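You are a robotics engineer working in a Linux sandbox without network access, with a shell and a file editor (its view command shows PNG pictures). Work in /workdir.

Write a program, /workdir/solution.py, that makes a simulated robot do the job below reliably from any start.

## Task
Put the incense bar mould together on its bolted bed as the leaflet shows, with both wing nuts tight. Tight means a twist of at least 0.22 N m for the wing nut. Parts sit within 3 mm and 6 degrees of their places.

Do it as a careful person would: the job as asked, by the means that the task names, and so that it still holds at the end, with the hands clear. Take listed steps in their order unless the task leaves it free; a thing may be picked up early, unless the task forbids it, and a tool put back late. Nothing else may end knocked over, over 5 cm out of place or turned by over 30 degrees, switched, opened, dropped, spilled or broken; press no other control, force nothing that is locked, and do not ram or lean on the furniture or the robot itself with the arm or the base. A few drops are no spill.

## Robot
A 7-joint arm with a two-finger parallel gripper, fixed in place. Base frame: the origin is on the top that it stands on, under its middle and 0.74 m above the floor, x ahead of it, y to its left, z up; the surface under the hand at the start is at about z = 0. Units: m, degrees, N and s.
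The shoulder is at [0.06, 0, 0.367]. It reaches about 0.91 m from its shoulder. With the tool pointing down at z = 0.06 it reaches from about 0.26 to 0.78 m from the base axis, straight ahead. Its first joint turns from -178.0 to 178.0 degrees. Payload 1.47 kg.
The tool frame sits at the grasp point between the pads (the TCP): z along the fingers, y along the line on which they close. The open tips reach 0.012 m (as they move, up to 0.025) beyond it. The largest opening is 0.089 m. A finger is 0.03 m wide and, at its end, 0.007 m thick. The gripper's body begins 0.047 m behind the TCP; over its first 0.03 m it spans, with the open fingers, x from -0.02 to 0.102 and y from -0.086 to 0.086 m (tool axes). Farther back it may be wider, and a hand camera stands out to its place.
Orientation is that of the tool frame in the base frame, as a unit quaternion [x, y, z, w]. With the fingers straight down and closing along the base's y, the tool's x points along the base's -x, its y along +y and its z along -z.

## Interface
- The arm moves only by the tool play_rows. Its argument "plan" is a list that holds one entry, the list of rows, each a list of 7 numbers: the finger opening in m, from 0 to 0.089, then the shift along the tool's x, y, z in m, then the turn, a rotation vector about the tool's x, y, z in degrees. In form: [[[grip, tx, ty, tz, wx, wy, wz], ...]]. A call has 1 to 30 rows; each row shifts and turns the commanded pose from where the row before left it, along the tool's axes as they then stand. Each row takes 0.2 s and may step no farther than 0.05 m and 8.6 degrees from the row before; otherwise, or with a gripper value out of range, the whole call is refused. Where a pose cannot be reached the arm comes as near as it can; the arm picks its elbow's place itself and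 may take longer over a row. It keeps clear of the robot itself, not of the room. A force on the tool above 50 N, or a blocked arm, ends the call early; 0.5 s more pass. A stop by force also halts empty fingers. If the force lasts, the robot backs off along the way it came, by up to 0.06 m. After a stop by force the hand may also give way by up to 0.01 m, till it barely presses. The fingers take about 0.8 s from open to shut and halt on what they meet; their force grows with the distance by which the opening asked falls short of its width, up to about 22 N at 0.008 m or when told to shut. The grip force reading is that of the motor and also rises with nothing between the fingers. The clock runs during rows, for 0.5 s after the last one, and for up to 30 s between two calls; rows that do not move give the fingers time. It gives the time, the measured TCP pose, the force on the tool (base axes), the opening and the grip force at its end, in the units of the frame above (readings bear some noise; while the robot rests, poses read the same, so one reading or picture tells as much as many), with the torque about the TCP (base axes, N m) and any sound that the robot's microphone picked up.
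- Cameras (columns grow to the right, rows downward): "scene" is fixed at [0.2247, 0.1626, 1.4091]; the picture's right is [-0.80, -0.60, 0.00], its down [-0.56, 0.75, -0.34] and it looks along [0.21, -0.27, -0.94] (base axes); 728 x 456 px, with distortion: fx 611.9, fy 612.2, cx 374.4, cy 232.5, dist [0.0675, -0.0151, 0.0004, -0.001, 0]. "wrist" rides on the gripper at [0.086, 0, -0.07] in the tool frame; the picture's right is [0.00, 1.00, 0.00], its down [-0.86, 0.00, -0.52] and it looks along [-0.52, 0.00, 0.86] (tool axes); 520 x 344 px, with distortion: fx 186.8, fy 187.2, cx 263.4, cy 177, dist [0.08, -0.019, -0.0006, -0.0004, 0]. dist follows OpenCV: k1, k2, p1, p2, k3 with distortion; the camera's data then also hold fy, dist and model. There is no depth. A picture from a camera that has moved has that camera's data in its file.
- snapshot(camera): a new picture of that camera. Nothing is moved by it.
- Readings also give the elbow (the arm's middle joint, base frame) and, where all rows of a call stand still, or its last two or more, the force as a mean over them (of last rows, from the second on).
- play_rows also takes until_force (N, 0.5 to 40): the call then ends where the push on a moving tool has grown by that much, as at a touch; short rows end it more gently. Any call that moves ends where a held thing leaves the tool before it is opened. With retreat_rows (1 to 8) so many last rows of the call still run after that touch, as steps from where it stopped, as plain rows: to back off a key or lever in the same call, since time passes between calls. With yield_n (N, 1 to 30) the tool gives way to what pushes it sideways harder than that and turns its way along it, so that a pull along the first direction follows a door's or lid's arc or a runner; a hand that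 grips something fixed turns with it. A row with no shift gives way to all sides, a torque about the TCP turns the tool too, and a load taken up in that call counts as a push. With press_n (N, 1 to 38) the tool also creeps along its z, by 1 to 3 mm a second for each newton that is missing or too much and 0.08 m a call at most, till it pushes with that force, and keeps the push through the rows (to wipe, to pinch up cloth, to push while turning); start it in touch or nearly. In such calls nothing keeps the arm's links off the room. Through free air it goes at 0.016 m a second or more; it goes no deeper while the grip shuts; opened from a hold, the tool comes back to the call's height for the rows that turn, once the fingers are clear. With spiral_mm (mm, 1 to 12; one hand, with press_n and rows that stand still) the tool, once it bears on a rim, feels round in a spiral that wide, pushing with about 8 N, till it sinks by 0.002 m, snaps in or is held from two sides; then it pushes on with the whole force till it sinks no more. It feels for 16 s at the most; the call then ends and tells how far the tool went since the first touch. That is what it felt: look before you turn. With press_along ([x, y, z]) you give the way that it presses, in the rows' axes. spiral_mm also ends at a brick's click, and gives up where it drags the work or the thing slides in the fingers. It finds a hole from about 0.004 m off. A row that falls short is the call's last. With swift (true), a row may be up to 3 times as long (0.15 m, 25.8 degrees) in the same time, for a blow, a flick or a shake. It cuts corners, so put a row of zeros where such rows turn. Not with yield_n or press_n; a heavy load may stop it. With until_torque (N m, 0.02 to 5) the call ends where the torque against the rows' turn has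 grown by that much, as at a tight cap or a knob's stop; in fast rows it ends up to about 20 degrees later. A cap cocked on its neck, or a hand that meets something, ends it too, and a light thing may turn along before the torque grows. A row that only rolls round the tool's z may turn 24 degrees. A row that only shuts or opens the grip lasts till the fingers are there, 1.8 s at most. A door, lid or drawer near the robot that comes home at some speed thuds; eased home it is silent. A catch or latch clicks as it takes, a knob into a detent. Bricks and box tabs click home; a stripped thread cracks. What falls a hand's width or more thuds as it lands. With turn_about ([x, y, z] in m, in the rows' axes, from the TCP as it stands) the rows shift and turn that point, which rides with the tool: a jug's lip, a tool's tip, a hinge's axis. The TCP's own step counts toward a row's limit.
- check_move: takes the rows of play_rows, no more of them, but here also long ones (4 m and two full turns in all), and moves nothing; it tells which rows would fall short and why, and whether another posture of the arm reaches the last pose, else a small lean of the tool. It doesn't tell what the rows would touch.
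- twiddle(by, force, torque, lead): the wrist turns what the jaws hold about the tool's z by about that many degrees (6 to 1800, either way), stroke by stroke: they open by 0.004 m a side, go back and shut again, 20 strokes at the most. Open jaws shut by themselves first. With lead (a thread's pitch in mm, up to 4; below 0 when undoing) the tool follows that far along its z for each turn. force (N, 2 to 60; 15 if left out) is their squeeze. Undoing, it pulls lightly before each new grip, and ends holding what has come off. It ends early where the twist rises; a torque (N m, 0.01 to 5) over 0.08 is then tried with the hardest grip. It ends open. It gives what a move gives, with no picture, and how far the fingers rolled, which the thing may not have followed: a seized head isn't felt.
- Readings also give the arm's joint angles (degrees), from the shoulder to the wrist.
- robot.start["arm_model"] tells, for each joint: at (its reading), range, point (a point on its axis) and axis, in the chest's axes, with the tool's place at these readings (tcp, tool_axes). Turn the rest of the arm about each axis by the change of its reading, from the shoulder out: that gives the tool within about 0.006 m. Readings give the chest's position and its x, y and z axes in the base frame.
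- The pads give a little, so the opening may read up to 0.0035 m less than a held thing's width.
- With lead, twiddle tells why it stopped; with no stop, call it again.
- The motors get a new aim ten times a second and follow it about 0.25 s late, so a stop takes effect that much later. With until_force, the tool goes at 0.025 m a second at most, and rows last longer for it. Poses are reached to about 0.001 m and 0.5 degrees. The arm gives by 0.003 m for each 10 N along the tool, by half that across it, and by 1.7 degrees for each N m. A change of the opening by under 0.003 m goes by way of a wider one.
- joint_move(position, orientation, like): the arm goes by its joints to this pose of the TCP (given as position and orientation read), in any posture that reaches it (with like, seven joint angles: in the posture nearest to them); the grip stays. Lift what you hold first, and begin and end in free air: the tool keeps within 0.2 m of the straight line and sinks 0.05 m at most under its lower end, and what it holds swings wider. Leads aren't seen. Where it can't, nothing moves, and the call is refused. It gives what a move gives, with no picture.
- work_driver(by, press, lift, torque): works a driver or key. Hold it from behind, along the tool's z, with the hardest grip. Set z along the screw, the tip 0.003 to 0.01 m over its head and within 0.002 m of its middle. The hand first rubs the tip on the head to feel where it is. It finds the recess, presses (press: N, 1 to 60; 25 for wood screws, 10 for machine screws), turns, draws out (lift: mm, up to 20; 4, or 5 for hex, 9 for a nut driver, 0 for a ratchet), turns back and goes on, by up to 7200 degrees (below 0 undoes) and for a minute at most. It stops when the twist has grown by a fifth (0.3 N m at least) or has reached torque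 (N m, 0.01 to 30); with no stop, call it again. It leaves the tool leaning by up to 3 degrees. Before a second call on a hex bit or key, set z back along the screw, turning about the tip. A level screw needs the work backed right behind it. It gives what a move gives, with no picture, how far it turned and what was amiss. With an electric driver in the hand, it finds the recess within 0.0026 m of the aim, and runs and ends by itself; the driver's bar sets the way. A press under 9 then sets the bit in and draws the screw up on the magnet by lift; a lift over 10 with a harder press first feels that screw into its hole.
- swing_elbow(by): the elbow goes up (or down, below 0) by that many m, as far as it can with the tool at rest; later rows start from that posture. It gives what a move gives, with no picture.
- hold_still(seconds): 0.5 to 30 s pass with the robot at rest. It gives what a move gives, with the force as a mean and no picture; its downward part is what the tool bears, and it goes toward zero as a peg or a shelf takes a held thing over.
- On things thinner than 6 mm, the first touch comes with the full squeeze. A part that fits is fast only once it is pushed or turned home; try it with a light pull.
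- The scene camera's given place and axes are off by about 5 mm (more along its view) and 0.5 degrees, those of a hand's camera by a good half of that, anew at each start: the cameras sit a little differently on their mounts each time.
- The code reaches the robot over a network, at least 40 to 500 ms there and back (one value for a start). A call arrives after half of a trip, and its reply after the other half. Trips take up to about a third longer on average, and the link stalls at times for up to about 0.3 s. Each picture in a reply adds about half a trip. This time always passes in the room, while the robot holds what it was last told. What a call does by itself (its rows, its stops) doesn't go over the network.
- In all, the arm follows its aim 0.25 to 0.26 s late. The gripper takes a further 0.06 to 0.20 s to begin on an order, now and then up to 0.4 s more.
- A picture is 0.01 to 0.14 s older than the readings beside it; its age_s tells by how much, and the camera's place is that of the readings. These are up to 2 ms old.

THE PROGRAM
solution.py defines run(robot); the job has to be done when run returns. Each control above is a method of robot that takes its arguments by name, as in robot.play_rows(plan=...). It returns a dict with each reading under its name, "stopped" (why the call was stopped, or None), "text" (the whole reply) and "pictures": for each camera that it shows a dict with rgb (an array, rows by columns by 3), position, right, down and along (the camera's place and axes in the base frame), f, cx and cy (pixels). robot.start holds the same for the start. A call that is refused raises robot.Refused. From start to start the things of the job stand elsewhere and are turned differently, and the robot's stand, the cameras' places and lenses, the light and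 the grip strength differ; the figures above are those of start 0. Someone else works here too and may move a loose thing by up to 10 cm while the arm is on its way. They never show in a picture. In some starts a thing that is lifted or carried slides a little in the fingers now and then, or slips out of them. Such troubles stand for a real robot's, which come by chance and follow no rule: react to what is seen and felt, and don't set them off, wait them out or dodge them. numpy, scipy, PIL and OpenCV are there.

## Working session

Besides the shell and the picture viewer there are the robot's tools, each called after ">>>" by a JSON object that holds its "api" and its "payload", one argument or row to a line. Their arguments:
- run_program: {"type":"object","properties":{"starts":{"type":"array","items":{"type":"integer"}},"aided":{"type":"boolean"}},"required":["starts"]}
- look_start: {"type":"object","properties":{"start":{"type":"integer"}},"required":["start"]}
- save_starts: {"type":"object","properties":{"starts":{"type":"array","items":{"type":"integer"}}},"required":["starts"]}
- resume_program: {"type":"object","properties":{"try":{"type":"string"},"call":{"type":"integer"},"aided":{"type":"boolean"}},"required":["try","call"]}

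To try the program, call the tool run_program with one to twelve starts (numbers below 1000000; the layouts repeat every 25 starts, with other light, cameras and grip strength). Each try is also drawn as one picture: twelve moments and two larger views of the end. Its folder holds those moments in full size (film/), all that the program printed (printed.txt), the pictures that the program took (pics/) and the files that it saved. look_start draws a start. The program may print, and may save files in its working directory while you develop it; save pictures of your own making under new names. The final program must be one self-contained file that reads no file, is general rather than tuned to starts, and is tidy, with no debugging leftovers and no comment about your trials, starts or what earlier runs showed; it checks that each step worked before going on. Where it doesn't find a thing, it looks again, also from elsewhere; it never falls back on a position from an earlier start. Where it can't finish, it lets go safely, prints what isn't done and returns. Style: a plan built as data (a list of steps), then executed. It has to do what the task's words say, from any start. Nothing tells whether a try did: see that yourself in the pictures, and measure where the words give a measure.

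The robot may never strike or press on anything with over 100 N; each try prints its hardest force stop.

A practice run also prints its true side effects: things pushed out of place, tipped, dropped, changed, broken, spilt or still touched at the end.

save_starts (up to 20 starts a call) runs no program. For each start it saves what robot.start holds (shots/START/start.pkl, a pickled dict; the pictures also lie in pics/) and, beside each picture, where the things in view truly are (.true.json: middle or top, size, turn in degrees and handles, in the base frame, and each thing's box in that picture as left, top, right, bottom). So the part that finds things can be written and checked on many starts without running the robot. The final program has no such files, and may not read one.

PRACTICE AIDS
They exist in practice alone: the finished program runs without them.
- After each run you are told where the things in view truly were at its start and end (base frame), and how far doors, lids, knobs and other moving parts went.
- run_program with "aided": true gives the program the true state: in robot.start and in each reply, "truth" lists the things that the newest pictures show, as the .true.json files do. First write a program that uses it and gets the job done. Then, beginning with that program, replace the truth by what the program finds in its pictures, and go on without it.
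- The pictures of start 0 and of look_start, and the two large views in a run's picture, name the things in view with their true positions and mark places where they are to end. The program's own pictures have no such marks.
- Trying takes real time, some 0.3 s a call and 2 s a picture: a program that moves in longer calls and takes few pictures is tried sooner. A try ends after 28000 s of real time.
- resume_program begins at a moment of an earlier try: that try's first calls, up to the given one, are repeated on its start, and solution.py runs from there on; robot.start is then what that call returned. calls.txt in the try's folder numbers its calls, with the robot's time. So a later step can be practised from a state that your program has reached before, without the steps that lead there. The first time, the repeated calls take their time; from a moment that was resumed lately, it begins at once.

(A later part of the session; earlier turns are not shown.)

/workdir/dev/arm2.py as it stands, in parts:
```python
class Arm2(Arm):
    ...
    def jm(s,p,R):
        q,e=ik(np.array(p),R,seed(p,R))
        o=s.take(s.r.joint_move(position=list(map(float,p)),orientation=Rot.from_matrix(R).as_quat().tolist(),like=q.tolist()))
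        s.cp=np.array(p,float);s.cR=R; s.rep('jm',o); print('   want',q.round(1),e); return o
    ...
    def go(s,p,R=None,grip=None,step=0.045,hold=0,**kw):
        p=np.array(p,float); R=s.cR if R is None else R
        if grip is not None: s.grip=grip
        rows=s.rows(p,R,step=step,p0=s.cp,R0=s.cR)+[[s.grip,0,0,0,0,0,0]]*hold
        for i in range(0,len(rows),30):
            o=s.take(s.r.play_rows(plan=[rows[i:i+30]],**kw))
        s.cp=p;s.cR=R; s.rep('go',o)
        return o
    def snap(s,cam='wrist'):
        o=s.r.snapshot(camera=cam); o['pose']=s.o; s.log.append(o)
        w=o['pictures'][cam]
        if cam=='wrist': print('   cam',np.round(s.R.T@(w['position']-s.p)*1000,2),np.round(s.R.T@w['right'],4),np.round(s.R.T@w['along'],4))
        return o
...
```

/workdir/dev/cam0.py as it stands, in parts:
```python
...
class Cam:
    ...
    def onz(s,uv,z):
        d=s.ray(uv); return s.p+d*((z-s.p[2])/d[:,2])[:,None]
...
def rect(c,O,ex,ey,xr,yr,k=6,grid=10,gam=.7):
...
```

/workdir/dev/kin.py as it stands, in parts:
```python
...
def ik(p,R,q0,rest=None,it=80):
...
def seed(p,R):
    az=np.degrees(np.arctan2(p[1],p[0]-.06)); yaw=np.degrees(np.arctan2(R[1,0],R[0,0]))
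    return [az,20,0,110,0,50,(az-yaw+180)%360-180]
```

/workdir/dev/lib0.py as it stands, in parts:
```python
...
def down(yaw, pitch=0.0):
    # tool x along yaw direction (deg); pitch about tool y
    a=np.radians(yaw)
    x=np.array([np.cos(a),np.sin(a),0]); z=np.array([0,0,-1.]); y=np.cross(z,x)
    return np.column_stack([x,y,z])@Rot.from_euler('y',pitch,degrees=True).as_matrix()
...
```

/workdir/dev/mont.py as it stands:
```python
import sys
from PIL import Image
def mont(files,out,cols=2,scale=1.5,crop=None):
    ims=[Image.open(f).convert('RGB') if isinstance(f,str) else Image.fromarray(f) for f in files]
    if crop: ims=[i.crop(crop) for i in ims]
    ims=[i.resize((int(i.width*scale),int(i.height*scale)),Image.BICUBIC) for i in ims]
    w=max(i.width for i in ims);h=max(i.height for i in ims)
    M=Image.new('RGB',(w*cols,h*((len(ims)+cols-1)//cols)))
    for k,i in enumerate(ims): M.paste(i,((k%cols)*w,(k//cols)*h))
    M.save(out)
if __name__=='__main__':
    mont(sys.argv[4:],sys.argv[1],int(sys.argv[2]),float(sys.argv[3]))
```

```bash
cd /workdir; cat runs/006*/printed.txt | cut -c1-260 | sed 's/\[1.0, 0.0, -*0.0, -*0.0\]//; s/None//'
```

```text
jm [ 0.43 -0.22  0.28] err [ 0.1 -0.2  0.2] rot [0.11 0.23 0.  ] fk [ 0.4 -0.2  0.5] F [-0.8, 0.1, 0.2] w 0.0889 J [-34.5, -4.3, 3.6, 129.8, 0.6, 54.3, -31.2]  t 3.7
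   want [-30.7  -4.2   0.  129.8   0.   54.4 -30.7] 2.48256330943731e-16
go [ 0.5  -0.22  0.14] err [-0.8  0.3 -1.6] rot [0.11 0.   0.11] fk [0.2 0.1 0.3] F [0.2, -0.1, -0.3] w 0.0889 J [-26.9, 21.2, 0.3, 123.7, 0.1, 35.1, -26.6]  t 5.4
[0.5, 0, 0] moved [ 1.  -0.3  0.1] err [-0.3  0.  -1.5] [1.0, 0.0, 0.0, -0.001] [-26.8, 21.4, 0.3, 123.5, 0.0, 35.1, -26.6] 
[0.5, 0, 0] moved [1.1 0.  0.9] err [ 0.3  0.  -0.6] [1.0, 0.0, 0.001, -0.001] [-26.8, 21.4, 0.3, 123.3, 0.0, 35.3, -26.5] 
[0.5, 0, 0] moved [-0.1  0.   0. ] err [-0.3  0.  -0.6] [1.0, -0.001, 0.001, -0.001] [-26.8, 21.4, 0.3, 123.3, 0.0, 35.3, -26.5] 
[0.5, 0, 0] moved [ 1.1 -0.1  0. ] err [ 0.3 -0.1 -0.6] [1.0, 0.0, 0.001, -0.001] [-26.8, 21.5, 0.3, 123.0, 0.0, 35.4, -26.5] 
[0.5, 0, 0] moved [0.9 0.  0.6] err [ 0.7 -0.1  0. ] [1.0, 0.0, 0.001, -0.001] [-26.8, 21.5, 0.3, 122.8, 0.0, 35.6, -26.5] 
[-0.5, 0, 0] moved [-1.1  0.1 -0.9] err [ 0.1  0.  -0.9] [1.0, -0.001, 0.0, -0.001] [-26.8, 21.5, 0.3, 123.1, 0.0, 35.4, -26.5] 
[-0.5, 0, 0] moved [ 0.2 -0.1  1.2] err [ 0.8 -0.1  0.3] [1.0, -0.001, 0.001, -0.001] [-26.8, 21.4, 0.3, 123.0, 0.0, 35.5, -26.5] 
[-0.5, 0, 0] moved [-1.1  0.1 -0.1] err [0.2 0.  0.2] [1.0, -0.001, 0.001, -0.001] [-26.8, 21.3, 0.3, 123.3, 0.1, 35.5, -26.5] 
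[-0.5, 0, 0] moved [0.1 0.  0. ] err [0.8 0.  0.2] [1.0, -0.001, 0.001, -0.001] [-26.8, 21.3, 0.3, 123.3, 0.1, 35.5, -26.5] 
[-0.5, 0, 0] moved [-1.2  0.2  0. ] err [0.1 0.2 0.2] [1.0, -0.001, 0.001, -0.001] [-26.8, 21.1, 0.3, 123.5, 0.1, 35.4, -26.6] 
[0.5, 0, 0] moved [0. 0. 0.] err [-0.4  0.2  0.2] [1.0, -0.001, 0.001, -0.001] [-26.8, 21.1, 0.3, 123.5, 0.1, 35.4, -26.6] 
[0.5, 0, 0] moved [ 1.3 -0.1 -0.2] err [0.4 0.1 0. ] [1.0, -0.001, 0.001, -0.001] [-26.8, 21.3, 0.3, 123.3, 0.1, 35.4, -26.5] 
[0.5, 0, 0] moved [-0.1 -0.1  0. ] err [-0.2  0.   0. ] [1.0, -0.001, 0.001, -0.001] [-26.8, 21.3, 0.3, 123.3, 0.1, 35.4, -26.5] 
[0.5, 0, 0] moved [ 1.  -0.2  0.1] err [ 0.3 -0.2  0.1] [1.0, -0.001, 0.001, -0.001] [-26.8, 21.4, 0.3, 123.0, 0.0, 35.5, -26.5] 
[0.5, 0, 0] moved [-0.1  0.   0. ] err [-0.3 -0.2  0.1] [1.0, -0.001, 0.001, -0.001] [-26.8, 21.4, 0.3, 123.1, 0.0, 35.5, -26.5] 
[0, 0.5, 0] moved [0. 0. 0.] err [-0.3 -0.7  0.1] [1.0, -0.001, 0.001, -0.001] [-26.8, 21.4, 0.3, 123.1, 0.0, 35.5, -26.5] 
[0, 0.5, 0] moved [0.3 1.2 0. ] err [0.  0.  0.1] [1.0, 0.0, 0.001, -0.001] [-26.7, 21.4, 0.3, 123.1, 0.0, 35.5, -26.4] 
[0, 0.5, 0] moved [-0.2  1.  -0.2] err [-0.2  0.5 -0.1] [1.0, 0.0, 0.0, -0.001] [-26.6, 21.4, 0.3, 123.2, 0.0, 35.5, -26.3] 
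[0, 0.5, 0] moved [ 0.  -0.1  0. ] err [-0.2 -0.1 -0.1] [1.0, -0.001, 0.001, -0.001] [-26.6, 21.3, 0.3, 123.2, 0.0, 35.5, -26.3] 
[0, 0.5, 0] moved [0.3 1.  0.1] err [0.1 0.4 0. ] [1.0, 0.0, 0.001, -0.001] [-26.5, 21.3, 0.3, 123.3, 0.0, 35.4, -26.1] 
[0, -0.5, 0] moved [-0.2 -1.2 -0.2] err [-0.1 -0.3 -0.2] [1.0, -0.001, 0.001, -0.001] [-26.6, 21.4, 0.3, 123.2, 0.0, 35.4, -26.3] 
[0, -0.5, 0] moved [0. 0. 0.] err [-0.1  0.2 -0.2] [1.0, -0.001, 0.001, -0.001] [-26.6, 21.4, 0.3, 123.2, 0.0, 35.4, -26.3] 
[0, -0.5, 0] moved [ 0.  -0.8  0. ] err [-0.1 -0.1 -0.2] [1.0, -0.001, 0.001, -0.001] [-26.7, 21.4, 0.3, 123.1, 0.0, 35.5, -26.4] 
[0, -0.5, 0] moved [0.  0.  0.1] err [-0.1  0.4 -0.1] [1.0, -0.001, 0.001, -0.001] [-26.7, 21.4, 0.3, 123.1, 0.0, 35.5, -26.4] 
[0, -0.5, 0] moved [-0.3 -1.1 -0.1] err [-0.4 -0.2 -0.2] [1.0, -0.001, 0.001, -0.001] [-26.8, 21.5, 0.3, 123.0, 0.1, 35.5, -26.5] 
[0, 0.5, 0] moved [0.2 1.2 0.1] err [-0.2  0.5 -0.1] [1.0, 0.0, 0.001, -0.001] [-26.7, 21.4, 0.3, 123.1, 0.0, 35.5, -26.4] 
[0, 0.5, 0] moved [ 0.  -0.1 -0.1] err [-0.2 -0.1 -0.2] [1.0, -0.001, 0.001, -0.001] [-26.7, 21.4, 0.3, 123.1, 0.0, 35.5, -26.4] 
[0, 0.5, 0] moved [0.3 1.  1.1] err [0.1 0.4 0.9] [1.0, 0.0, 0.001, -0.001] [-26.6, 21.2, 0.3, 123.2, 0.0, 35.6, -26.3] 
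[0, 0.5, 0] moved [ 0.3  0.9 -0.4] err [0.4 0.8 0.5] [1.0, 0.0, 0.0, -0.001] [-26.5, 21.2, 0.3, 123.3, 0.0, 35.5, -26.1] 
[0, 0.5, 0] moved [-0.3  0.  -1. ] err [ 0.1  0.3 -0.5] [1.0, -0.001, 0.0, -0.001] [-26.5, 21.4, 0.3, 123.3, 0.0, 35.4, -26.1] 
[0, 0, 0.5] moved [0.  0.2 1.1] err [0.1 0.5 0.1] [1.0, -0.001, 0.001, -0.001] [-26.5, 21.2, 0.3, 123.3, 0.0, 35.5, -26.1] 
[0, 0, 0.5] moved [0.2 0.  0.8] err [0.3 0.5 0.4] [1.0, -0.001, 0.001, -0.001] [-26.5, 21.1, 0.3, 123.3, 0.0, 35.6, -26.1] 
[0, 0, 0.5] moved [ 0.   0.  -0.1] err [ 0.3  0.5 -0.2] [1.0, -0.001, 0.001, -0.001] [-26.5, 21.1, 0.3, 123.3, 0.0, 35.6, -26.1] 
[0, 0, 0.5] moved [-0.3 -1.2  1.3] err [ 0.  -0.7  0.6] [1.0, -0.001, 0.001, -0.001] [-26.6, 21.0, 0.3, 123.2, 0.0, 35.8, -26.3] 
[0, 0, 0.5] moved [ 0.1  0.9 -0.3] err [ 0.1  0.2 -0.2] [1.0, 0.0, 0.001, -0.001] [-26.5, 21.0, 0.3, 123.3, 0.0, 35.8, -26.2] 
[0, 0, -0.5] moved [0. 0. 0.] err [0.1 0.2 0.3] [1.0, -0.001, 0.001, -0.001] [-26.5, 21.0, 0.3, 123.2, 0.0, 35.8, -26.2] 
[0, 0, -0.5] moved [-0.1  0.3 -0.9] err [ 0.   0.5 -0.1] [1.0, -0.001, 0.0, -0.001] [-26.5, 21.1, 0.3, 123.3, 0.0, 35.6, -26.2] 
[0, 0, -0.5] moved [0.  0.  0.1] err [0.  0.5 0.5] [1.0, -0.001, 0.001, -0.001] [-26.5, 21.1, 0.3, 123.3, 0.0, 35.6, -26.2] 
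[0, 0, -0.5] moved [0. 0. 0.] err [0.  0.5 1. ] [1.0, -0.001, 0.001, -0.001] [-26.5, 21.1, 0.3, 123.3, 0.0, 35.6, -26.2] 
[0, 0, -0.5] moved [ 0.  -0.2 -1.1] err [0.  0.3 0.4] [1.0, -0.001, 0.0, -0.001] [-26.5, 21.3, 0.3, 123.3, 0.0, 35.5, -26.2] 
[0, 0, 0.5] moved [ 0.1 -1.1 -0.1] err [ 0.1 -0.8 -0.2] [1.0, -0.001, 0.001, -0.001] [-26.6, 21.3, 0.3, 123.2, 0.0, 35.5, -26.3] 
[0, 0, 0.5] moved [-0.1  0.   0.8] err [ 0.  -0.8  0.1] [1.0, -0.001, 0.001, -0.001] [-26.6, 21.2, 0.3, 123.2, 0.0, 35.6, -26.3] 
[0, 0, 0.5] moved [ 0.   0.1 -0.1] err [ 0.  -0.7 -0.5] [1.0, -0.001, 0.001, -0.001] [-26.6, 21.2, 0.3, 123.2, 0.0, 35.6, -26.3] 
[0, 0, 0.5] moved [-0.1  0.   1.6] err [-0.1 -0.7  0.6] [1.0, -0.001, 0.001, -0.001] [-26.6, 21.0, 0.3, 123.2, 0.0, 35.8, -26.3] 
[0, 0, 0.5] moved [-0.5  0.2 -0.1] err [-0.6 -0.5 -0. ] [1.0, -0.001, 0.0, -0.001] [-26.6, 20.9, 0.3, 123.3, 0.0, 35.8, -26.3] 
[0, 0, -10] moved [ 0.9  0.6 -9.4] err [0.3 0.1 0.6] [1.0, 0.0, 0.0, -0.001] [-26.5, 22.2, 0.3, 123.3, 0.0, 34.5, -26.2] 
[0, 0, -10] moved [  0.7  -0.3 -10.9] err [ 1.  -0.2 -0.3] [1.0, -0.001, 0.0, -0.001] [-26.5, 23.8, 0.3, 123.1, 0.0, 33.1, -26.2] 
[0, 0, -10] moved [-0.4 -0.1 -9.4] err [ 0.6 -0.3  0.3] [1.0, -0.001, 0.001, -0.001] [-26.5, 25.1, 0.2, 123.2, 0.1, 31.7, -26.2] 
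[0, 0, -5] moved [ 0.   0.3 -5. ] err [0.6 0.  0.3] [1.0, -0.001, 0.001, -0.001] [-26.4, 25.8, 0.2, 123.2, 0.1, 31.0, -26.2] 
[0, 0, -5] moved [ 0.3 -0.2 -5.5] err [ 0.9 -0.2 -0.2] [1.0, -0.001, 0.001, -0.001] [-26.4, 26.6, 0.2, 123.1, 0.1, 30.3, -26.2] 
[0, 0, -5] moved [-0.5  0.2 -4.7] err [0.4 0.  0.1] [1.0, -0.001, 0.0, -0.001] [-26.4, 27.2, 0.2, 123.1, 0.1, 29.7, -26.2] 
[0, 0, 30] moved [-0.1  0.4 29.6] err [ 0.3  0.4 -0.3] [1.0, -0.001, 0.001, -0.001] [-26.4, 23.0, 0.2, 123.4, 0.1, 33.6, -26.2] 
[0, 0, 30] moved [ 1.1 -1.1 28.2] err [ 1.4 -0.7 -2.1] [1.0, -0.001, 0.001, -0.001] [-26.4, 19.6, 0.2, 122.7, 0.1, 37.7, -26.3] 
[0, 0, -45] moved [ -0.7  -2.5 -44.5] err [ 0.7 -3.2 -1.6] [1.0, -0.001, 0.0, -0.001] [-26.5, 25.5, 0.0, 122.9, 0.2, 31.6, -26.6] 
[0, 0, 45] moved [ 0.3  0.9 45.5] err [ 1.  -2.3 -1.1] [1.0, -0.001, 0.001, -0.001] [-26.4, 19.4, 0.0, 122.6, 0.2, 37.9, -26.5] 
[0, 0, -45] moved [  0.2   0.1 -44.1] err [ 1.2 -2.2 -0.2] [1.0, 0.0, 0.0, -0.001] [-26.3, 25.3, -0.1, 122.9, 0.3, 31.9, -26.6] 
[0, 0, 0] moved [ 0.1 -0.2  0.1] err [ 1.3 -2.4 -0.1] [1.0, -0.001, 0.001, -0.001] [-26.3, 25.3, -0.1, 122.9, 0.3, 31.8, -26.6] 
{'stopped': , 'text': 'would fall short: row 1 (row 1: the arm is stretched; short by 0.249 m and 0.0 degrees; no clear posture reaches the last pose from here)', 'would fall short': 'row 1 (row 1: the arm is stretched; short by 0.249 m and 0.0 degrees; no
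time_s: 64.5
position: [0.5038, -0.2199, 0.1124]
orientation: [1.0, -0.001, 0.001, -0.001]
ft_force: [-1.1, -0.2, -0.3]
ft_torque: [-0.01, 0.0, -0.03]
width: 0.0889
finger_force: 0.1
joint angles: [-26.3, 25.3, -0.1, 122.9, 0.3, 31.8, -26.6]
elbow: [0.2145, -0.0757, 0.6069]
out of reach, approached as far as the arm can: row 1
chest position: [0.0001, 0.0, 0.367]
chest axes: [[1.0, 0.0, 0.0], [0.0, 1.0, 0.0], [0.0, 0.0, 1.0]]
```

```bash
cd /workdir; cat > dev/e4.py <<'EOF'
def run(robot):
    A=Arm2(robot)
    A.jm([0.45,0.52,0.36],down(0)); A.snap('scene')
    for g in (0.089,0.06,0.03,0.012):
        A.go(A.cp,down(80),grip=g,hold=4); A.snap('scene'); A.snap()
    A.go([0.35,0.1,0.3],down(20),grip=.089); A.snap(); A.snap('scene')
    A.go([0.15,-0.33,0.3],down(-75)); A.snap(); A.snap('scene')
    for k in range(8):
        A.go(A.cp,down(-75+0.15*k),hold=1); A.snap()
    pickle.dump(A.log,open('log.pkl','wb'))
    def chk(p,R):
        rv=Rot.from_matrix(A.cR.T@R).as_rotvec(); p=np.array(p); mid=np.array([p[0],p[1],0.2])
        o=robot.check_move(plan=[[[0.04,*(A.cR.T@(mid-A.cp)).tolist(),*np.degrees(rv).tolist()],[0.04,*(R.T@(p-mid)).tolist(),0,0,0]]])
        q,e=ik(p,R,seed(p,R)); return o['text'][:150],q.round(0).tolist()
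    for r in (.24,.21,.19,.17,.15):
        for yaw,pitch in ((-75,0),(-75,-15),(-75,-30),(15,0)):
            a=np.radians(-75);print(r,yaw,pitch,chk([.06+r*np.cos(a),r*np.sin(a),.03],down(yaw,pitch)))
    for r in (.70,.715,.73,.76,.8,.84):
        for yaw,pitch in ((-75,0),(-75,15),(-75,30),(-75,45)):
            a=np.radians(-75);print(r,yaw,pitch,chk([.06+r*np.cos(a),r*np.sin(a),.06],down(yaw,pitch)))
EOF
cat dev/lib0.py dev/kin.py dev/arm2.py dev/e4.py > solution.py
```

```text
(no output)
```

>>> {"api": "run_program", "payload": {
  "starts": [11]
}}

```text
start 11: the program ran to its end; ended at 51 s after 80 calls; force stops 0; side effects: none; picture: runs/007_start11/film.png
truly, at the start (base frame, m): mould liner middle [0.364, -0.151, 0.017], turned -133.0 degrees; end comb middle [0.243, 0.049, 0.015], turned -145.0 degrees; end comb middle [0.225, -0.006, 0.015], turned -132.0 degrees; mould wall middle [0.548, 0.386, 0.023], turned -148.0 degrees; mould wall middle [0.565, 0.36, 0.023], turned -148.0 degrees; mould wall middle [0.581, 0.333, 0.023], turned -148.0 degrees; mould wall middle [0.598, 0.307, 0.023], turned -148.0 degrees; rammer middle [0.309, 0.227, 0.024], turned -101.0 degrees; rammer middle [0.539, 0.033, 0.024], turned -110.0 degrees; rammer middle [0.66, 0.207, 0.032], turned -148.0 degrees; press bar middle [0.204, -0.095, 0.006], turned -120.0 degrees; wing nut middle [0.29, -0.013, 0.011], turned 126.0 degrees; wing nut middle [0.325, -0.091, 0.011], turned 77.0 degrees; parts rack middle [0.604, 0.297, 0.009], turned -148.0 degrees
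truly, at the end (base frame, m): mould liner middle [0.364, -0.151, 0.017], turned -133.0 degrees; end comb middle [0.243, 0.049, 0.015], turned -145.0 degrees; end comb middle [0.225, -0.006, 0.015], turned -132.0 degrees; mould wall middle [0.548, 0.386, 0.023], turned -148.0 degrees; mould wall middle [0.565, 0.36, 0.023], turned -148.0 degrees; mould wall middle [0.581, 0.333, 0.023], turned -148.0 degrees; mould wall middle [0.598, 0.307, 0.023], turned -148.0 degrees; rammer middle [0.309, 0.227, 0.024], turned -101.0 degrees; rammer middle [0.539, 0.033, 0.024], turned -110.0 degrees; rammer middle [0.66, 0.207, 0.032], turned -148.0 degrees; press bar middle [0.204, -0.095, 0.006], turned -120.0 degrees; wing nut middle [0.29, -0.013, 0.011], turned 126.0 degrees; wing nut middle [0.325, -0.091, 0.011], turned 77.0 degrees; long divider middle [0.098, -0.253, 0.023], turned -135.0 degrees; square incense bar middle [0.175, -0.33, 0.008], turned -45.0 degrees; square incense bar middle [0.141, -0.297, 0.008], turned -45.0 degrees
, -24.0, 0.0])
0.715 -75 0 ('every row is in reach', [-75.0, 76.0, 0.0, 40.0, -0.0, 64.0, -0.0])
0.715 -75 15 ('every row is in reach', [-75.0, 60.0, 0.0, 75.0, -0.0, 30.0, 0.0])
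0.715 -75 30 ('every row is in reach', [-75.0, 57.0, -0.0, 90.0, 0.0, 3.0, 0.0])
0.715 -75 45 ('every row is in reach', [-75.0, 61.0, 0.0, 96.0, -0.0, -22.0, 0.0])
0.73 -75 0 ('would fall short: row 1, 2 (row 1: the arm is stretched; short by 0.01 m and 0.0 degrees; no clear posture reaches the last pose from here; it does wi', [-75.0, 89.0, 0.0, 16.0, -0.0, 75.0, -0.0])
0.73 -75 15 ('every row is in reach', [-75.0, 64.0, 0.0, 68.0, -0.0, 33.0, 0.0])
0.73 -75 30 ('every row is in reach', [-75.0, 60.0, 0.0, 85.0, -0.0, 5.0, -0.0])
0.73 -75 45 ('every row is in reach', [-75.0, 62.0, -0.0, 92.0, -0.0, -19.0, 0.0])
0.76 -75 0 ('would fall short: row 1, 2 (row 1: the arm is stretched; short by 0.042 m and 0.0 degrees; no clear posture reaches the last pose from here; it does w', [-75.0, 93.0, 0.0, 8.0, -0.0, 77.0, -0.0])
0.76 -75 15 ('every row is in reach', [-75.0, 72.0, -0.0, 51.0, 0.0, 41.0, -0.0])
0.76 -75 30 ('every row is in reach', [-75.0, 65.0, 0.0, 74.0, 0.0, 11.0, -0.0])
0.76 -75 45 ('every row is in reach', [-75.0, 67.0, 0.0, 83.0, -0.0, -14.0, -0.0])
0.8 -75 0 ('would fall short: row 1, 2 (row 1: the arm is stretched; short by 0.084 m and 0.0 degrees; no clear posture reaches the last pose from here)', [-75.0, 94.0, -0.0, 7.0, -0.0, 74.0, 0.0])
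0.8 -75 15 ('would fall short: row 1, 2 (row 1: the arm is stretched; short by 0.02 m and 1.0 degrees; no clear posture reaches the last pose from here; it does wi', [-75.0, 95.0, 0.0, 10.0, 0.0, 60.0, -0.0])
0.8 -75 30 ('every row is in reach', [-75.0, 75.0, -0.0, 54.0, 0.0, 21.0, -0.0])
0.8 -75 45 ('every row is in reach', [-75.0, 74.0, 0.0, 67.0, 0.0, -6.0, -0.0])
0.84 -75 0 ('would fall short: row 1, 2 (row 1: the arm is stretched; short by 0.126 m and 0.0 degrees; no clear posture reaches the last pose from here)', [-75.0, 94.0, -0.0, 7.0, 0.0, 72.0, 0.0])
0.84 -75 15 ('would fall short: row 1, 2 (row 1: the arm is stretched; short by 0.067 m and 2.0 degrees; no clear posture reaches the last pose from here)', [-75.0, 95.0, 0.0, 9.0, 0.0, 59.0, -0.0])
0.84 -75 30 ('would fall short: row 1, 2 (row 1: the arm is stretched; short by 0.005 m and 0.0 degrees; no clear posture reaches the last pose from here)', [-75.0, 97.0, -0.0, 12.0, -0.0, 40.0, 0.0])
0.84 -75 45 ('every row is in reach', [-75.0, 86.0, -0.0, 42.0, -0.0, 6.0, 0.0])
```

```bash
cd /workdir; tail -44 runs/007*/printed.txt | cut -c1-200 | sed 's/would fall short//; s/no clear posture reaches the last pose from here/NONE/' | head -22; cat > dev/t8.py <<'EOF'
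import sys,glob; sys.path.insert(0,'dev')
from cam0 import *
from mont import mont
L=pickle.load(open(glob.glob('runs/007*/log.pkl')[0],'rb'))
ims=[]
for i,axn in ((0,0),(1,1),(3,1),(5,1),(7,1)):
    c=Cam(L[i]['pictures']['scene']); R=Rot.from_quat(L[i]['pose']['orientation']).as_matrix()
    ims.append(rect(c,L[i]['pose']['position'],R[:,axn],-R[:,2],(-120,120),(-40,220),2,20))
for l in L[13:]: 
    c=Cam(l['pictures']['wrist']); print(np.degrees(np.arctan2(c.R[1,0],c.R[0,0])).round(3),end=' ')
ims.append(cv2.resize(L[10]['pictures']['scene']['rgb'][:,250:],(480,460)))
mont(ims,'/tmp/a.png',3,1)
EOF
python3 dev/t8.py
```

```text
0.24 -75 0 ('every row is in reach', [-75.0, 19.0, 0.0, 171.0, 0.0, -10.0, -0.0])
0.24 -75 -15 ('every row is in reach', [-75.0, 19.0, -0.0, 160.0, -0.0, 17.0, -0.0])
0.24 -75 -30 ('every row is in reach', [-75.0, 25.0, 0.0, 147.0, 0.0, 38.0, 0.0])
0.24 15 0 ('every row is in reach', [-75.0, 19.0, 0.0, 171.0, 0.0, -10.0, -90.0])
0.21 -75 0 ('every row is in reach', [-75.0, 19.0, -0.0, 176.0, -0.0, -14.0, 0.0])
0.21 -75 -15 ('every row is in reach', [-75.0, 17.0, 0.0, 165.0, -0.0, 13.0, -0.0])
0.21 -75 -30 ('every row is in reach', [-75.0, 23.0, 0.0, 152.0, 0.0, 35.0, 0.0])
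0.21 15 0 (": row 2 (row 2: the arm would meet the robot's body; short by 0.029 m and 0.0 degrees; no clear posture reaches the last pose from her", [-75.0, 19.0, -0.0, 176.0, 0.0, -14
0.19 -75 0 ('every row is in reach', [-75.0, 19.0, 0.0, 178.0, 0.0, -18.0, -0.0])
0.19 -75 -15 ('every row is in reach', [-75.0, 15.0, 0.0, 169.0, 0.0, 11.0, 0.0])
0.19 -75 -30 ('every row is in reach', [-75.0, 21.0, -0.0, 156.0, -0.0, 32.0, -0.0])
0.19 15 0 (": row 2 (row 2: the arm would meet the robot's body; short by 0.083 m and 0.0 degrees; no clear posture reaches the last pose from her", [-75.0, 19.0, -0.0, 178.0, -0.0, -1
0.17 -75 0 (': row 2 (row 2: joint 4 at its end (1 is at the shoulder); short by 0.107 m and 0.0 degrees; another posture of the arm reaches the la', [-75.0, 20.0, -0.0, 178.0, -0.0, -
0.17 -75 -15 ('every row is in reach', [-75.0, 15.0, -0.0, 172.0, -0.0, 8.0, 0.0])
0.17 -75 -30 ('every row is in reach', [-75.0, 20.0, -0.0, 160.0, -0.0, 30.0, -0.0])
0.17 15 0 (': row 2 (row 2: joint 4 at its end (1 is at the shoulder); short by 0.107 m and 0.0 degrees; no clear posture reaches the last pose fr', [-75.0, 20.0, 0.0, 178.0, 0.0, -22.
0.15 -75 0 (': row 2 (row 2: joint 2, 4 at its end (1 is at the shoulder); short by 0.15 m and 0.0 degrees; no clear posture reaches the last pose ', [-75.0, 20.0, -0.0, 178.0, -0.0, -
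0.15 -75 -15 (": row 2 (row 2: the arm would meet the robot's body; short by 0.082 m and 0.0 degrees; no clear posture reaches the last pose from her", [-75.0, 14.0, -0.0, 176.0, 0.0, 
0.15 -75 -30 (": row 2 (row 2: the arm would meet the robot's body; short by 0.081 m and 0.0 degrees; another posture of the arm reaches the last pos", [-75.0, 19.0, -0.0, 164.0, -0.0,
0.15 15 0 (': row 2 (row 2: joint 2, 4 at its end (1 is at the shoulder); short by 0.153 m and 0.0 degrees; no clear posture reaches the last pose', [-75.0, 20.0, 0.0, 178.0, 0.0, -25.
0.7 -75 0 ('every row is in reach', [-75.0, 69.0, 0.0, 53.0, -0.0, 58.0, 0.0])
0.7 -75 15 ('every row is in reach', [-75.0, 57.0, -0.0, 80.0, 0.0, 27.0, 0.0])
-164.87 -164.87 -164.881 -164.375 -164.376 -164.372 -164.373 -163.871 
```

View /tmp/a.png

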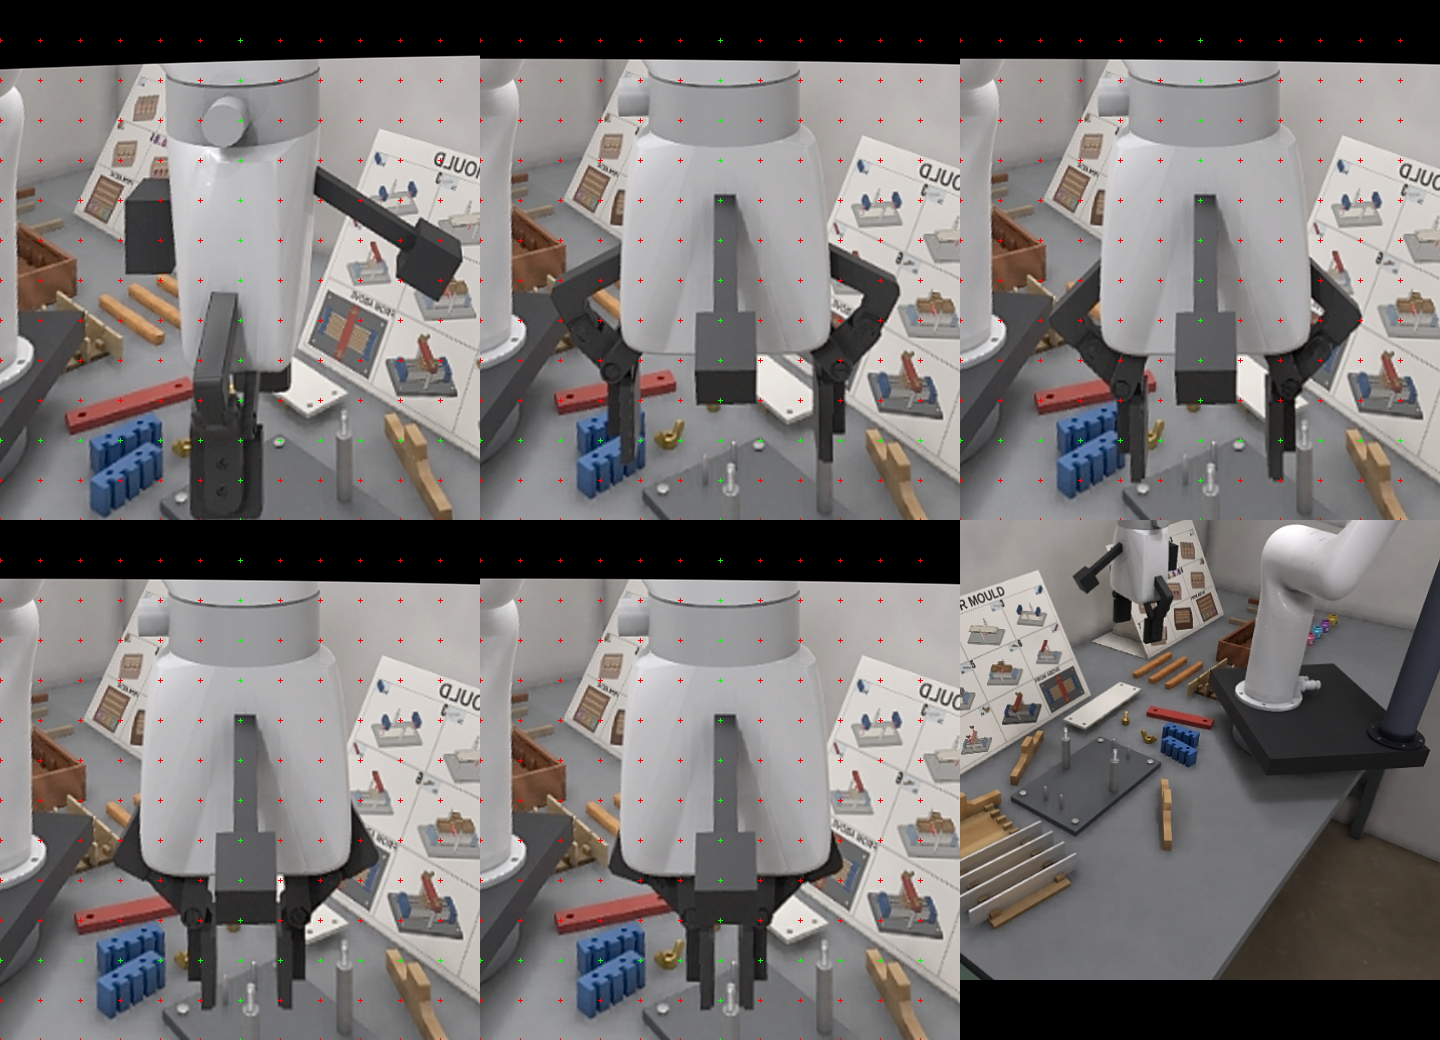

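```bash
cd /workdir; cat > dev/t9.py <<'EOF'
import sys,glob,json; sys.path.insert(0,'dev')
from cam0 import *
from mont import mont
ims=[]
for s in (1,2,6,10,11,17,19,23):
    d=pickle.load(open(f'shots/{s}/start.pkl','rb')); c=Cam(d['pictures']['scene'])
    ims.append(rect(c,[0,0,.1],[1,0,0],[0,1,0],(-350,250),(-300,300),.62,50,.5))
mont(ims,'/tmp/a.png',4,1)
d=pickle.load(open(f'shots/11/start.pkl','rb')); c=Cam(d['pictures']['scene'])
d2=pickle.load(open(f'shots/10/start.pkl','rb')); c2=Cam(d2['pictures']['scene'])
# leaflet corners start 10: scene coords
print(c2.onz([(226,266),(401,199)],0),c2.onz([(165,105),(342,58)],.265))
EOF
python3 dev/t9.py
```

```text
[[ 0.7381  0.0564  0.    ]
 [ 0.4419 -0.2085  0.    ]] [[ 0.837  -0.0405  0.265 ]
 [ 0.5767 -0.3033  0.265 ]]
```

View /tmp/a.png

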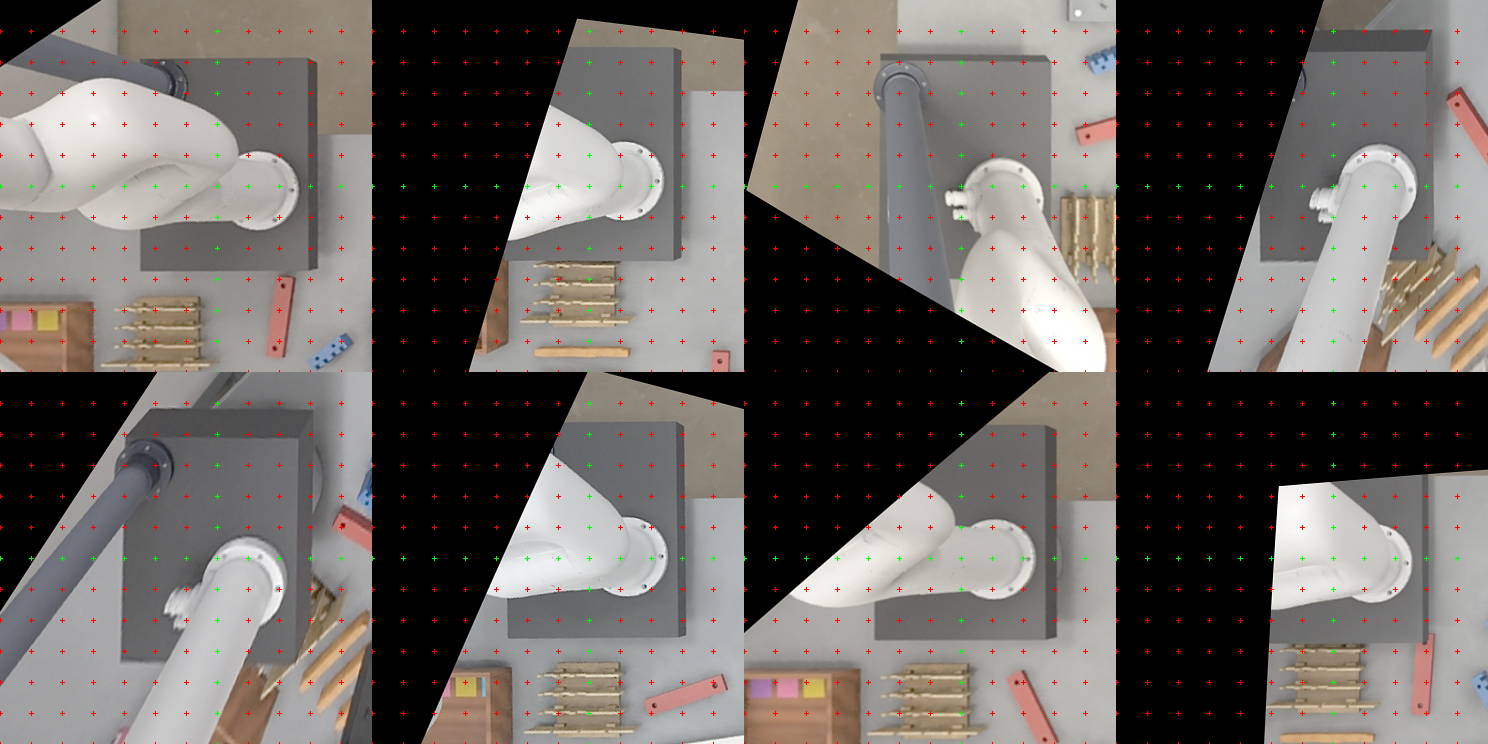

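```bash
mkdir -p /workdir/src; cd /workdir; cat > src/a_base.py <<'EOF'
"""Assembles the incense bar mould on its bolted bed, in the order of its leaflet.

All seeing is done with the wrist camera: known shapes are fitted to its pictures, on the
table, in the fingers and again in their seats. Poses are 4x4 matrices in metres; the
drawings of the parts and of the hand are in millimetres.
"""
import itertools
from dataclasses import dataclass, field

import cv2
import numpy as np
from scipy import ndimage
from scipy.optimize import least_squares
from scipy.spatial.transform import Rotation

MM = 0.001
UP = np.array([0.0, 0.0, 1.0])


class Setback(Exception):
    """A step went wrong in a way that another attempt may mend."""


# ---------------------------------------------------------------- poses

def pose(xyz=(0, 0, 0), yaw=0.0, pitch=0.0, roll=0.0):
    T = np.eye(4)
    T[:3, :3] = Rotation.from_euler("ZYX", [yaw, pitch, roll], degrees=True).as_matrix()
    T[:3, 3] = xyz
    return T


def motion(v):
    """The pose for a shift v[:3] (m) and a rotation vector v[3:] (rad)."""
    T = np.eye(4)
    T[:3, :3] = Rotation.from_rotvec(v[3:6]).as_matrix()
    T[:3, 3] = v[:3]
    return T


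def as_motion(T):
    return np.r_[T[:3, 3], Rotation.from_matrix(T[:3, :3]).as_rotvec()]


def inv(T):
    return np.linalg.inv(T)


def apply(T, points):
    return np.asarray(points) @ T[:3, :3].T + T[:3, 3]


def raised(T, dz):
    return pose((0, 0, dz)) @ T


def yaw_of(T):
    return np.degrees(np.arctan2(T[1, 0], T[0, 0]))


def wrap(angle, period=360.0):
    return (angle + period / 2) % period - period / 2


def angle_between(A, B):
    return np.degrees(np.linalg.norm(as_motion(inv(A) @ B)[3:]))


def distance(A, B):
    return np.linalg.norm(A[:3, 3] - B[:3, 3])


def hand_pose(xyz, yaw, lean=0.0):
    """Fingers down, the camera's side towards yaw; a lean swings the tips to that side."""
    return pose(xyz, yaw, -lean, 180.0)


EOF
cat > src/c_view.py <<'EOF'
# ---------------------------------------------------------------- pictures

MOUNT = np.array([[0.0, -0.8563, -0.5165, 0.08625],
                  [1.0, 0.0, 0.0, 0.0],
                  [0.0, -0.5165, 0.8563, -0.06995],
                  [0.0, 0.0, 0.0, 1.0]])


class Lens:
    """What the wrist camera's pictures share: the error of its mount and its colour cast."""

    def __init__(self):
        self.error = np.eye(4)
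        self.gain = np.ones(3, np.float32)


class View:
    """A wrist picture with the poses of the camera and of the hand."""

    def __init__(self, picture, lens, opening):
        self.lens, self.opening = lens, opening
        self.raw = np.asarray(picture["rgb"])
        self.size = np.array(self.raw.shape[1::-1])
        self.focus = np.array([picture["f"], picture.get("fy", picture["f"])])
        self.centre = np.array([picture["cx"], picture["cy"]])
        self.dist = np.array(picture.get("dist", np.zeros(5)), float)
        axes = np.column_stack([picture[k] for k in ("right", "down", "along")])
        self.given = np.eye(4)
        self.given[:3, :3] = Rotation.from_matrix(axes).as_matrix()
        self.given[:3, 3] = picture["position"]
        self.hand = self.given @ inv(MOUNT)

    @property
    def camera(self):
        return self.given @ self.lens.error

    @property
    def rgb(self):
        return self.raw.astype(np.float32) * self.lens.gain

    def project(self, points):
        """Pixels of base-frame points; far off the picture for points out of the lens's field."""
        camera = self.camera
        q = (np.asarray(points) - camera[:3, 3]) @ camera[:3, :3]
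        depth = np.maximum(q[..., 2], 1e-4)
        x, y = q[..., 0] / depth, q[..., 1] / depth
        r = x * x + y * y
        k1, k2, p1, p2, k3 = self.dist
        gain = 1 + r * (k1 + r * (k2 + r * k3))
        uv = np.stack([x * gain + 2 * p1 * x * y + p2 * (r + 2 * x * x),
                       y * gain + 2 * p2 * x * y + p1 * (r + 2 * y * y)], -1)
        return np.where((r < 3.2)[..., None], uv * self.focus + self.centre, -1000.0)

    def on_plane(self, pixels, z):
        """Where the rays of these pixels meet the level plane at height z."""
        K = np.array([[self.focus[0], 0, self.centre[0]], [0, self.focus[1], self.centre[1]], [0, 0, 1]])
        flat = cv2.undistortPoints(np.asarray(pixels, float).reshape(-1, 1, 2), K, self.dist)
        camera = self.camera
        rays = np.c_[flat.reshape(-1, 2), np.ones(len(flat))] @ camera[:3, :3].T
        return camera[:3, 3] + rays * ((z - camera[2, 3]) / np.minimum(rays[:, 2], -1e-3))[:, None]

    def in_frame(self, pixels, margin):
        return np.all((pixels > margin) & (pixels < self.size - 1 - margin), axis=-1)


def sample(image, pixels):
    pixels = np.asarray(pixels)
    return ndimage.map_coordinates(image, [pixels[..., 1], pixels[..., 0]], order=1, mode="nearest")


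def peaks(image, size, floor):
    """Pixels (column, row) of the local maxima above floor, the highest first."""
    top = (image >= cv2.dilate(image, np.ones((size, size), np.uint8))) & (image > floor)
    rows, columns = np.nonzero(top)
    order = np.argsort(-image[rows, columns])
    return np.c_[columns, rows][order]


def vertex(before, at, after):
    """Offset of a parabola's top from the middle one of three samples."""
    return np.clip(0.5 * (before - after) / np.minimum(before - 2 * at + after, -1e-9), -1, 1)


EOF
cat > src/e_bed.py <<'EOF'
# ---------------------------------------------------------------- finding the bed

def spot_image(view, radius):
    """How much brighter than its surroundings a white spot of this radius (px) is."""
    white = view.rgb.min(axis=2)
    around = cv2.GaussianBlur(white, (0, 0), 1.6 * radius)
    return (cv2.GaussianBlur(white, (0, 0), 0.7 * radius) - around) / (around + 10)


def spot_bed(view):
    """The bed's rough pose, from its four bolt heads and two stud collars, or None."""
    scale = view.focus[0] / view.camera[2, 3]
    spots = spot_image(view, max(1.5, BOLT_RADIUS * scale))
    pixels = peaks(spots, 5, 0.03)[:400]
    if len(pixels) < 4:
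        return None
    places = view.on_plane(pixels, BOLTS[0, 2])
    apart = np.linalg.norm(places[:, None] - places[None], axis=2)
    best, best_score = None, 0.045
    for i, j in zip(*np.nonzero(np.triu(abs(apart - 2 * np.hypot(*BOLTS[0, :2])) < 6 * MM))):
        across = places[j] - places[i]
        for side in (1, -1):
            yaw = np.arctan2(across[1], across[0]) + side * np.arctan2(BOLTS[0, 1], BOLTS[0, 0])
            bed = pose((places[i] + places[j]) * [0.5, 0.5, 0], np.degrees(yaw))
            marks = view.project(apply(bed, np.vstack([BOLTS, COLLARS])))
            if view.in_frame(marks, 2).all():
                strength = np.sort(sample(spots, marks))
                score = strength[0] + 0.5 * strength[1]
                if score > best_score:
                    best, best_score = bed, score
    if best is not None and best[:2, 0] @ (best[:2, 3] - SHOULDER[:2]) < 0:
        best = best @ pose(yaw=180)
    return best


def find_spot(view, point, radius, reach):
    """The pixel of the white spot within reach (px) of where this point should show, or None."""
    pixel = view.project(point)
    if not view.in_frame(pixel, reach + 2) or view.hidden(point[None])[0]:
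        return None
    size = max(1.0, radius * view.focus[0] / np.linalg.norm(point - view.camera[:3, 3]))
    corner = np.round(pixel).astype(int) - reach
    window = spot_image(view, size)[corner[1]:corner[1] + 2 * reach + 1, corner[0]:corner[0] + 2 * reach + 1]
    row, column = np.unravel_index(window.argmax(), window.shape)
    if min(row, column) == 0 or max(row, column) == 2 * reach or window[row, column] < 0.025:
        return None
    return corner + [column + vertex(*window[row, column - 1:column + 2]),
                     row + vertex(*window[row - 1:row + 2, column])]


def calibrate(views, bed, lens):
    """Fits the bed's pose and the camera mount's error together; gives the pose and the misfit (px)."""
    bolts = [(point, BOLT_RADIUS, 0.4) for point in BOLTS]
    pins = [(point, 1.5 * MM, 1.0) for point in PIN_TIPS]
    spread = np.r_[[3 * MM] * 3, [0.006] * 3, 0.02, 0.02, 0.7 * MM, 0.1]
    guess = np.zeros(10)

    def placed(v):
        lens.error = motion(v[:6])
        return bed @ pose(v[6:9], np.degrees(v[9]))

    for marks, reach in ((bolts, 11), (bolts + pins, 4), (bolts + pins, 3)):
        T = placed(guess)
        seen = [(view, point, weight, find_spot(view, apply(T, point), radius, reach))
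                for view in views for point, radius, weight in marks]
        seen = [entry for entry in seen if entry[3] is not None]
        if len(seen) < 2 * len(views):
            return bed, np.inf

        def misfit(v):
            T = placed(v)
            gaps = [weight * (view.project(apply(T, point)) - pixel) for view, point, weight, pixel in seen]
            return np.r_[np.concatenate(gaps), 0.15 * v / spread]

        result = least_squares(misfit, guess, loss="soft_l1", f_scale=0.15, x_scale=spread)
        guess = result.x
    return placed(guess), np.percentile(abs(result.fun[:-10]), 75)


EOF
cat > src/f_arm.py <<'EOF'
# ---------------------------------------------------------------- the arm

def wrist_state(hand):
    """For a hand pose with the elbow up: the shoulder-to-wrist distance, and the last joint's angle."""
    flange = hand[:3, 3] - 0.247 * hand[:3, 2] - SHOULDER
    outward = flange * [1, 1, 0]
    outward = outward - (outward @ hand[:3, 2]) * hand[:3, 2]
    outward /= np.linalg.norm(outward)
    roll = np.degrees(np.arctan2(-outward @ hand[:3, 1], outward @ hand[:3, 0]))
    return np.linalg.norm(flange - 0.076 * outward), roll


def azimuth(T):
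    return np.degrees(np.arctan2(T[1, 3] - SHOULDER[1], T[0, 3] - SHOULDER[0]))


def sweep(A, B, step=0.035):
    """Poses from A to B round the shoulder, turning the way that the last joint's range allows."""
    def polar(T):
        local = pose(yaw=-azimuth(T)) @ T
        axis = np.cross(-UP, local[:3, 2])
        sine = np.linalg.norm(axis)
        lean = axis * np.arcsin(min(sine, 1.0)) / max(sine, 1e-9)
        upright = motion(np.r_[0, 0, 0, -lean]) @ local
        return np.r_[np.linalg.norm(T[:2, 3] - SHOULDER[:2]), azimuth(T), T[2, 3], yaw_of(upright), lean]

    def cartesian(v):
        turned = motion(np.r_[v[0], 0, v[2], v[4:]]) @ hand_pose((0, 0, 0), v[3])
        return pose(SHOULDER * [1, 1, 0], v[1]) @ turned

    a, b = polar(A), polar(B)
    change = abs(b - a)
    length = np.linalg.norm([change[0], max(a[0], b[0]) * np.radians(change[1]), change[2]])
    turn = abs(b[1] + b[3] - a[1] - a[3]) + np.degrees(np.linalg.norm(change[4:]))
    count = int(np.ceil(max(length / step, turn / 7.5, 1)))
    return [cartesian(a + (b - a) * k / count) for k in range(1, count + 1)]


def line(A, B, step=0.03):
    """Poses on the straight way from A to B."""
    v = as_motion(inv(A) @ B)
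    count = int(np.ceil(max(np.linalg.norm(v[:3]) / step, np.degrees(np.linalg.norm(v[3:])) / 7.5, 1)))
    return [A @ motion(v * k / count) for k in range(1, count + 1)]


class Arm:
    """Moves the hand through absolute poses, and keeps the newest readings."""

    def __init__(self, robot):
        self.robot = robot
        self.lens = Lens()
        self.grip = WIDEST
        self.bias = np.zeros(3)
        self.looks = 0
        self.read(robot.start)

    def read(self, reply):
        self.reply = reply
        self.hand = np.eye(4)
        self.hand[:3, :3] = Rotation.from_quat(reply["orientation"]).as_matrix()
        self.hand[:3, 3] = reply["position"] + self.bias
        self.opening = reply["width"]
        self.force = np.array(reply["ft_force"])
        self.joints = np.array(reply["joint angles"])
        return reply.get("stopped")

    def play(self, rows, **options):
        """Plays rows of steps with the present grip; gives the reason if they were stopped."""
        for first in range(0, len(rows), 30):
            plan = [[self.grip, *map(float, row)] for row in rows[first:first + 30]]
            stopped = self.read(self.robot.play_rows(plan=[plan], **options))
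            if stopped:
                return stopped
        return None

    def follow(self, poses, rest=0, **options):
        steps = [as_motion(inv(a) @ b) for a, b in zip([self.hand] + poses, poses)]
        rows = [np.r_[v[:3], np.degrees(v[3:])] for v in steps] + [np.zeros(6)] * rest
        return self.play(rows, **options)

    def move(self, goal, step=0.03, **options):
        return self.follow(line(self.hand, goal, step), **options)

    def lift(self, dz, step=0.02, **options):
        return self.move(raised(self.hand, dz), step, **options)

    def set_grip(self, opening):
        self.grip = float(np.clip(opening, 0.0, WIDEST))
        self.play([np.zeros(6)] * 2)

    def unfold(self, goal):
        """Goes to goal by the joints, into the posture with the elbow up."""
        like = [azimuth(goal), 0.0, 0.0, 125.0, 0.0, 45.0, wrist_state(goal)[1]]
        self.read(self.robot.joint_move(position=goal[:3, 3].tolist(), like=[float(q) for q in like],
                                        orientation=Rotation.from_matrix(goal[:3, :3]).as_quat().tolist()))

    def look(self):
        """A new picture. Its camera data also tell the hand's pose more finely than the readings."""
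        view = View(self.robot.snapshot(camera="wrist")["pictures"]["wrist"], self.lens, self.opening)
        self.looks += 1
        self.bias += (view.hand[:3, 3] - self.reply["position"] - self.bias) / min(self.looks, 8)
        self.hand = view.hand.copy()
        return view


EOF
cat > src/b_shapes.py <<'EOF'
SHOULDER = np.array([0.06, 0.0, 0.367])
WIDEST = 0.089
BOLT_RADIUS = 6.5 * MM
BOLTS = np.array([(x, y, 15.0) for x in (113, -113) for y in (60.5, -60.5)]) * MM
PIN_TIPS = np.array([(x, y, 40.3) for x in (99, -99) for y in (18, -18)]) * MM
COLLARS = np.array([(0, 56, 75), (0, -56, 75)]) * MM
EOF
cat > dev/tail_survey.py <<'EOF'
import pickle
View.hidden=lambda s,p:np.zeros(len(p),bool)
def eye(place,yaw,lean):
    H=hand_pose((0,0,0),yaw,lean); H[:3,3]=place-(H@MOUNT)[:3,3]; return H
def run(robot):
    A=Arm(robot); V=[]
    def look(tag):
        v=A.look(); V.append((tag,v.raw,v.given,v.focus,v.centre,v.dist,v.opening)); print(tag,A.joints,A.reply['stopped']); return v
    A.lift(max(0,.38-A.hand[2,3]))
    A.unfold(eye(np.r_[SHOULDER[:2]+.47*np.array([np.cos(.17),np.sin(.17)]),.5],10,20)); A.play([np.zeros(6)]*2)
    v=look('first'); bed=spot_bed(v); print(bed[:2,3],yaw_of(bed))
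    for x,y,z,yaw,lean in [(-.22,0,.42,None,15),(.02,0,.42,None,20),(.27,0,.40,None,25)]:
        p=apply(bed,[x,y,z]); A.follow(sweep(A.hand,eye(p,azimuth(pose(p)),lean)),rest=1); look('survey')
    az=azimuth(bed); cv=[]
    for yaw,z in [(-130,.24),(-45,.3),(45,.22),(130,.26)]:
        a=np.radians(az+yaw); p=bed[:3,3]+[.06*np.cos(a),.06*np.sin(a),z]
        A.follow(sweep(A.hand,eye(p,az+yaw,0)),rest=1); cv.append(look('cal'))
    bed,m=calibrate(cv,bed,A.lens); print('cal',bed[:3,3],yaw_of(bed),m,as_motion(A.lens.error)*1000,A.bias)
    pickle.dump((V,bed,A.lens.error,robot.start.get('truth')),open('survey.pkl','wb'))
EOF
cat src/a_base.py src/b_shapes.py src/c_view.py src/e_bed.py src/f_arm.py dev/tail_survey.py > solution.py
```

```text
(no output)
```

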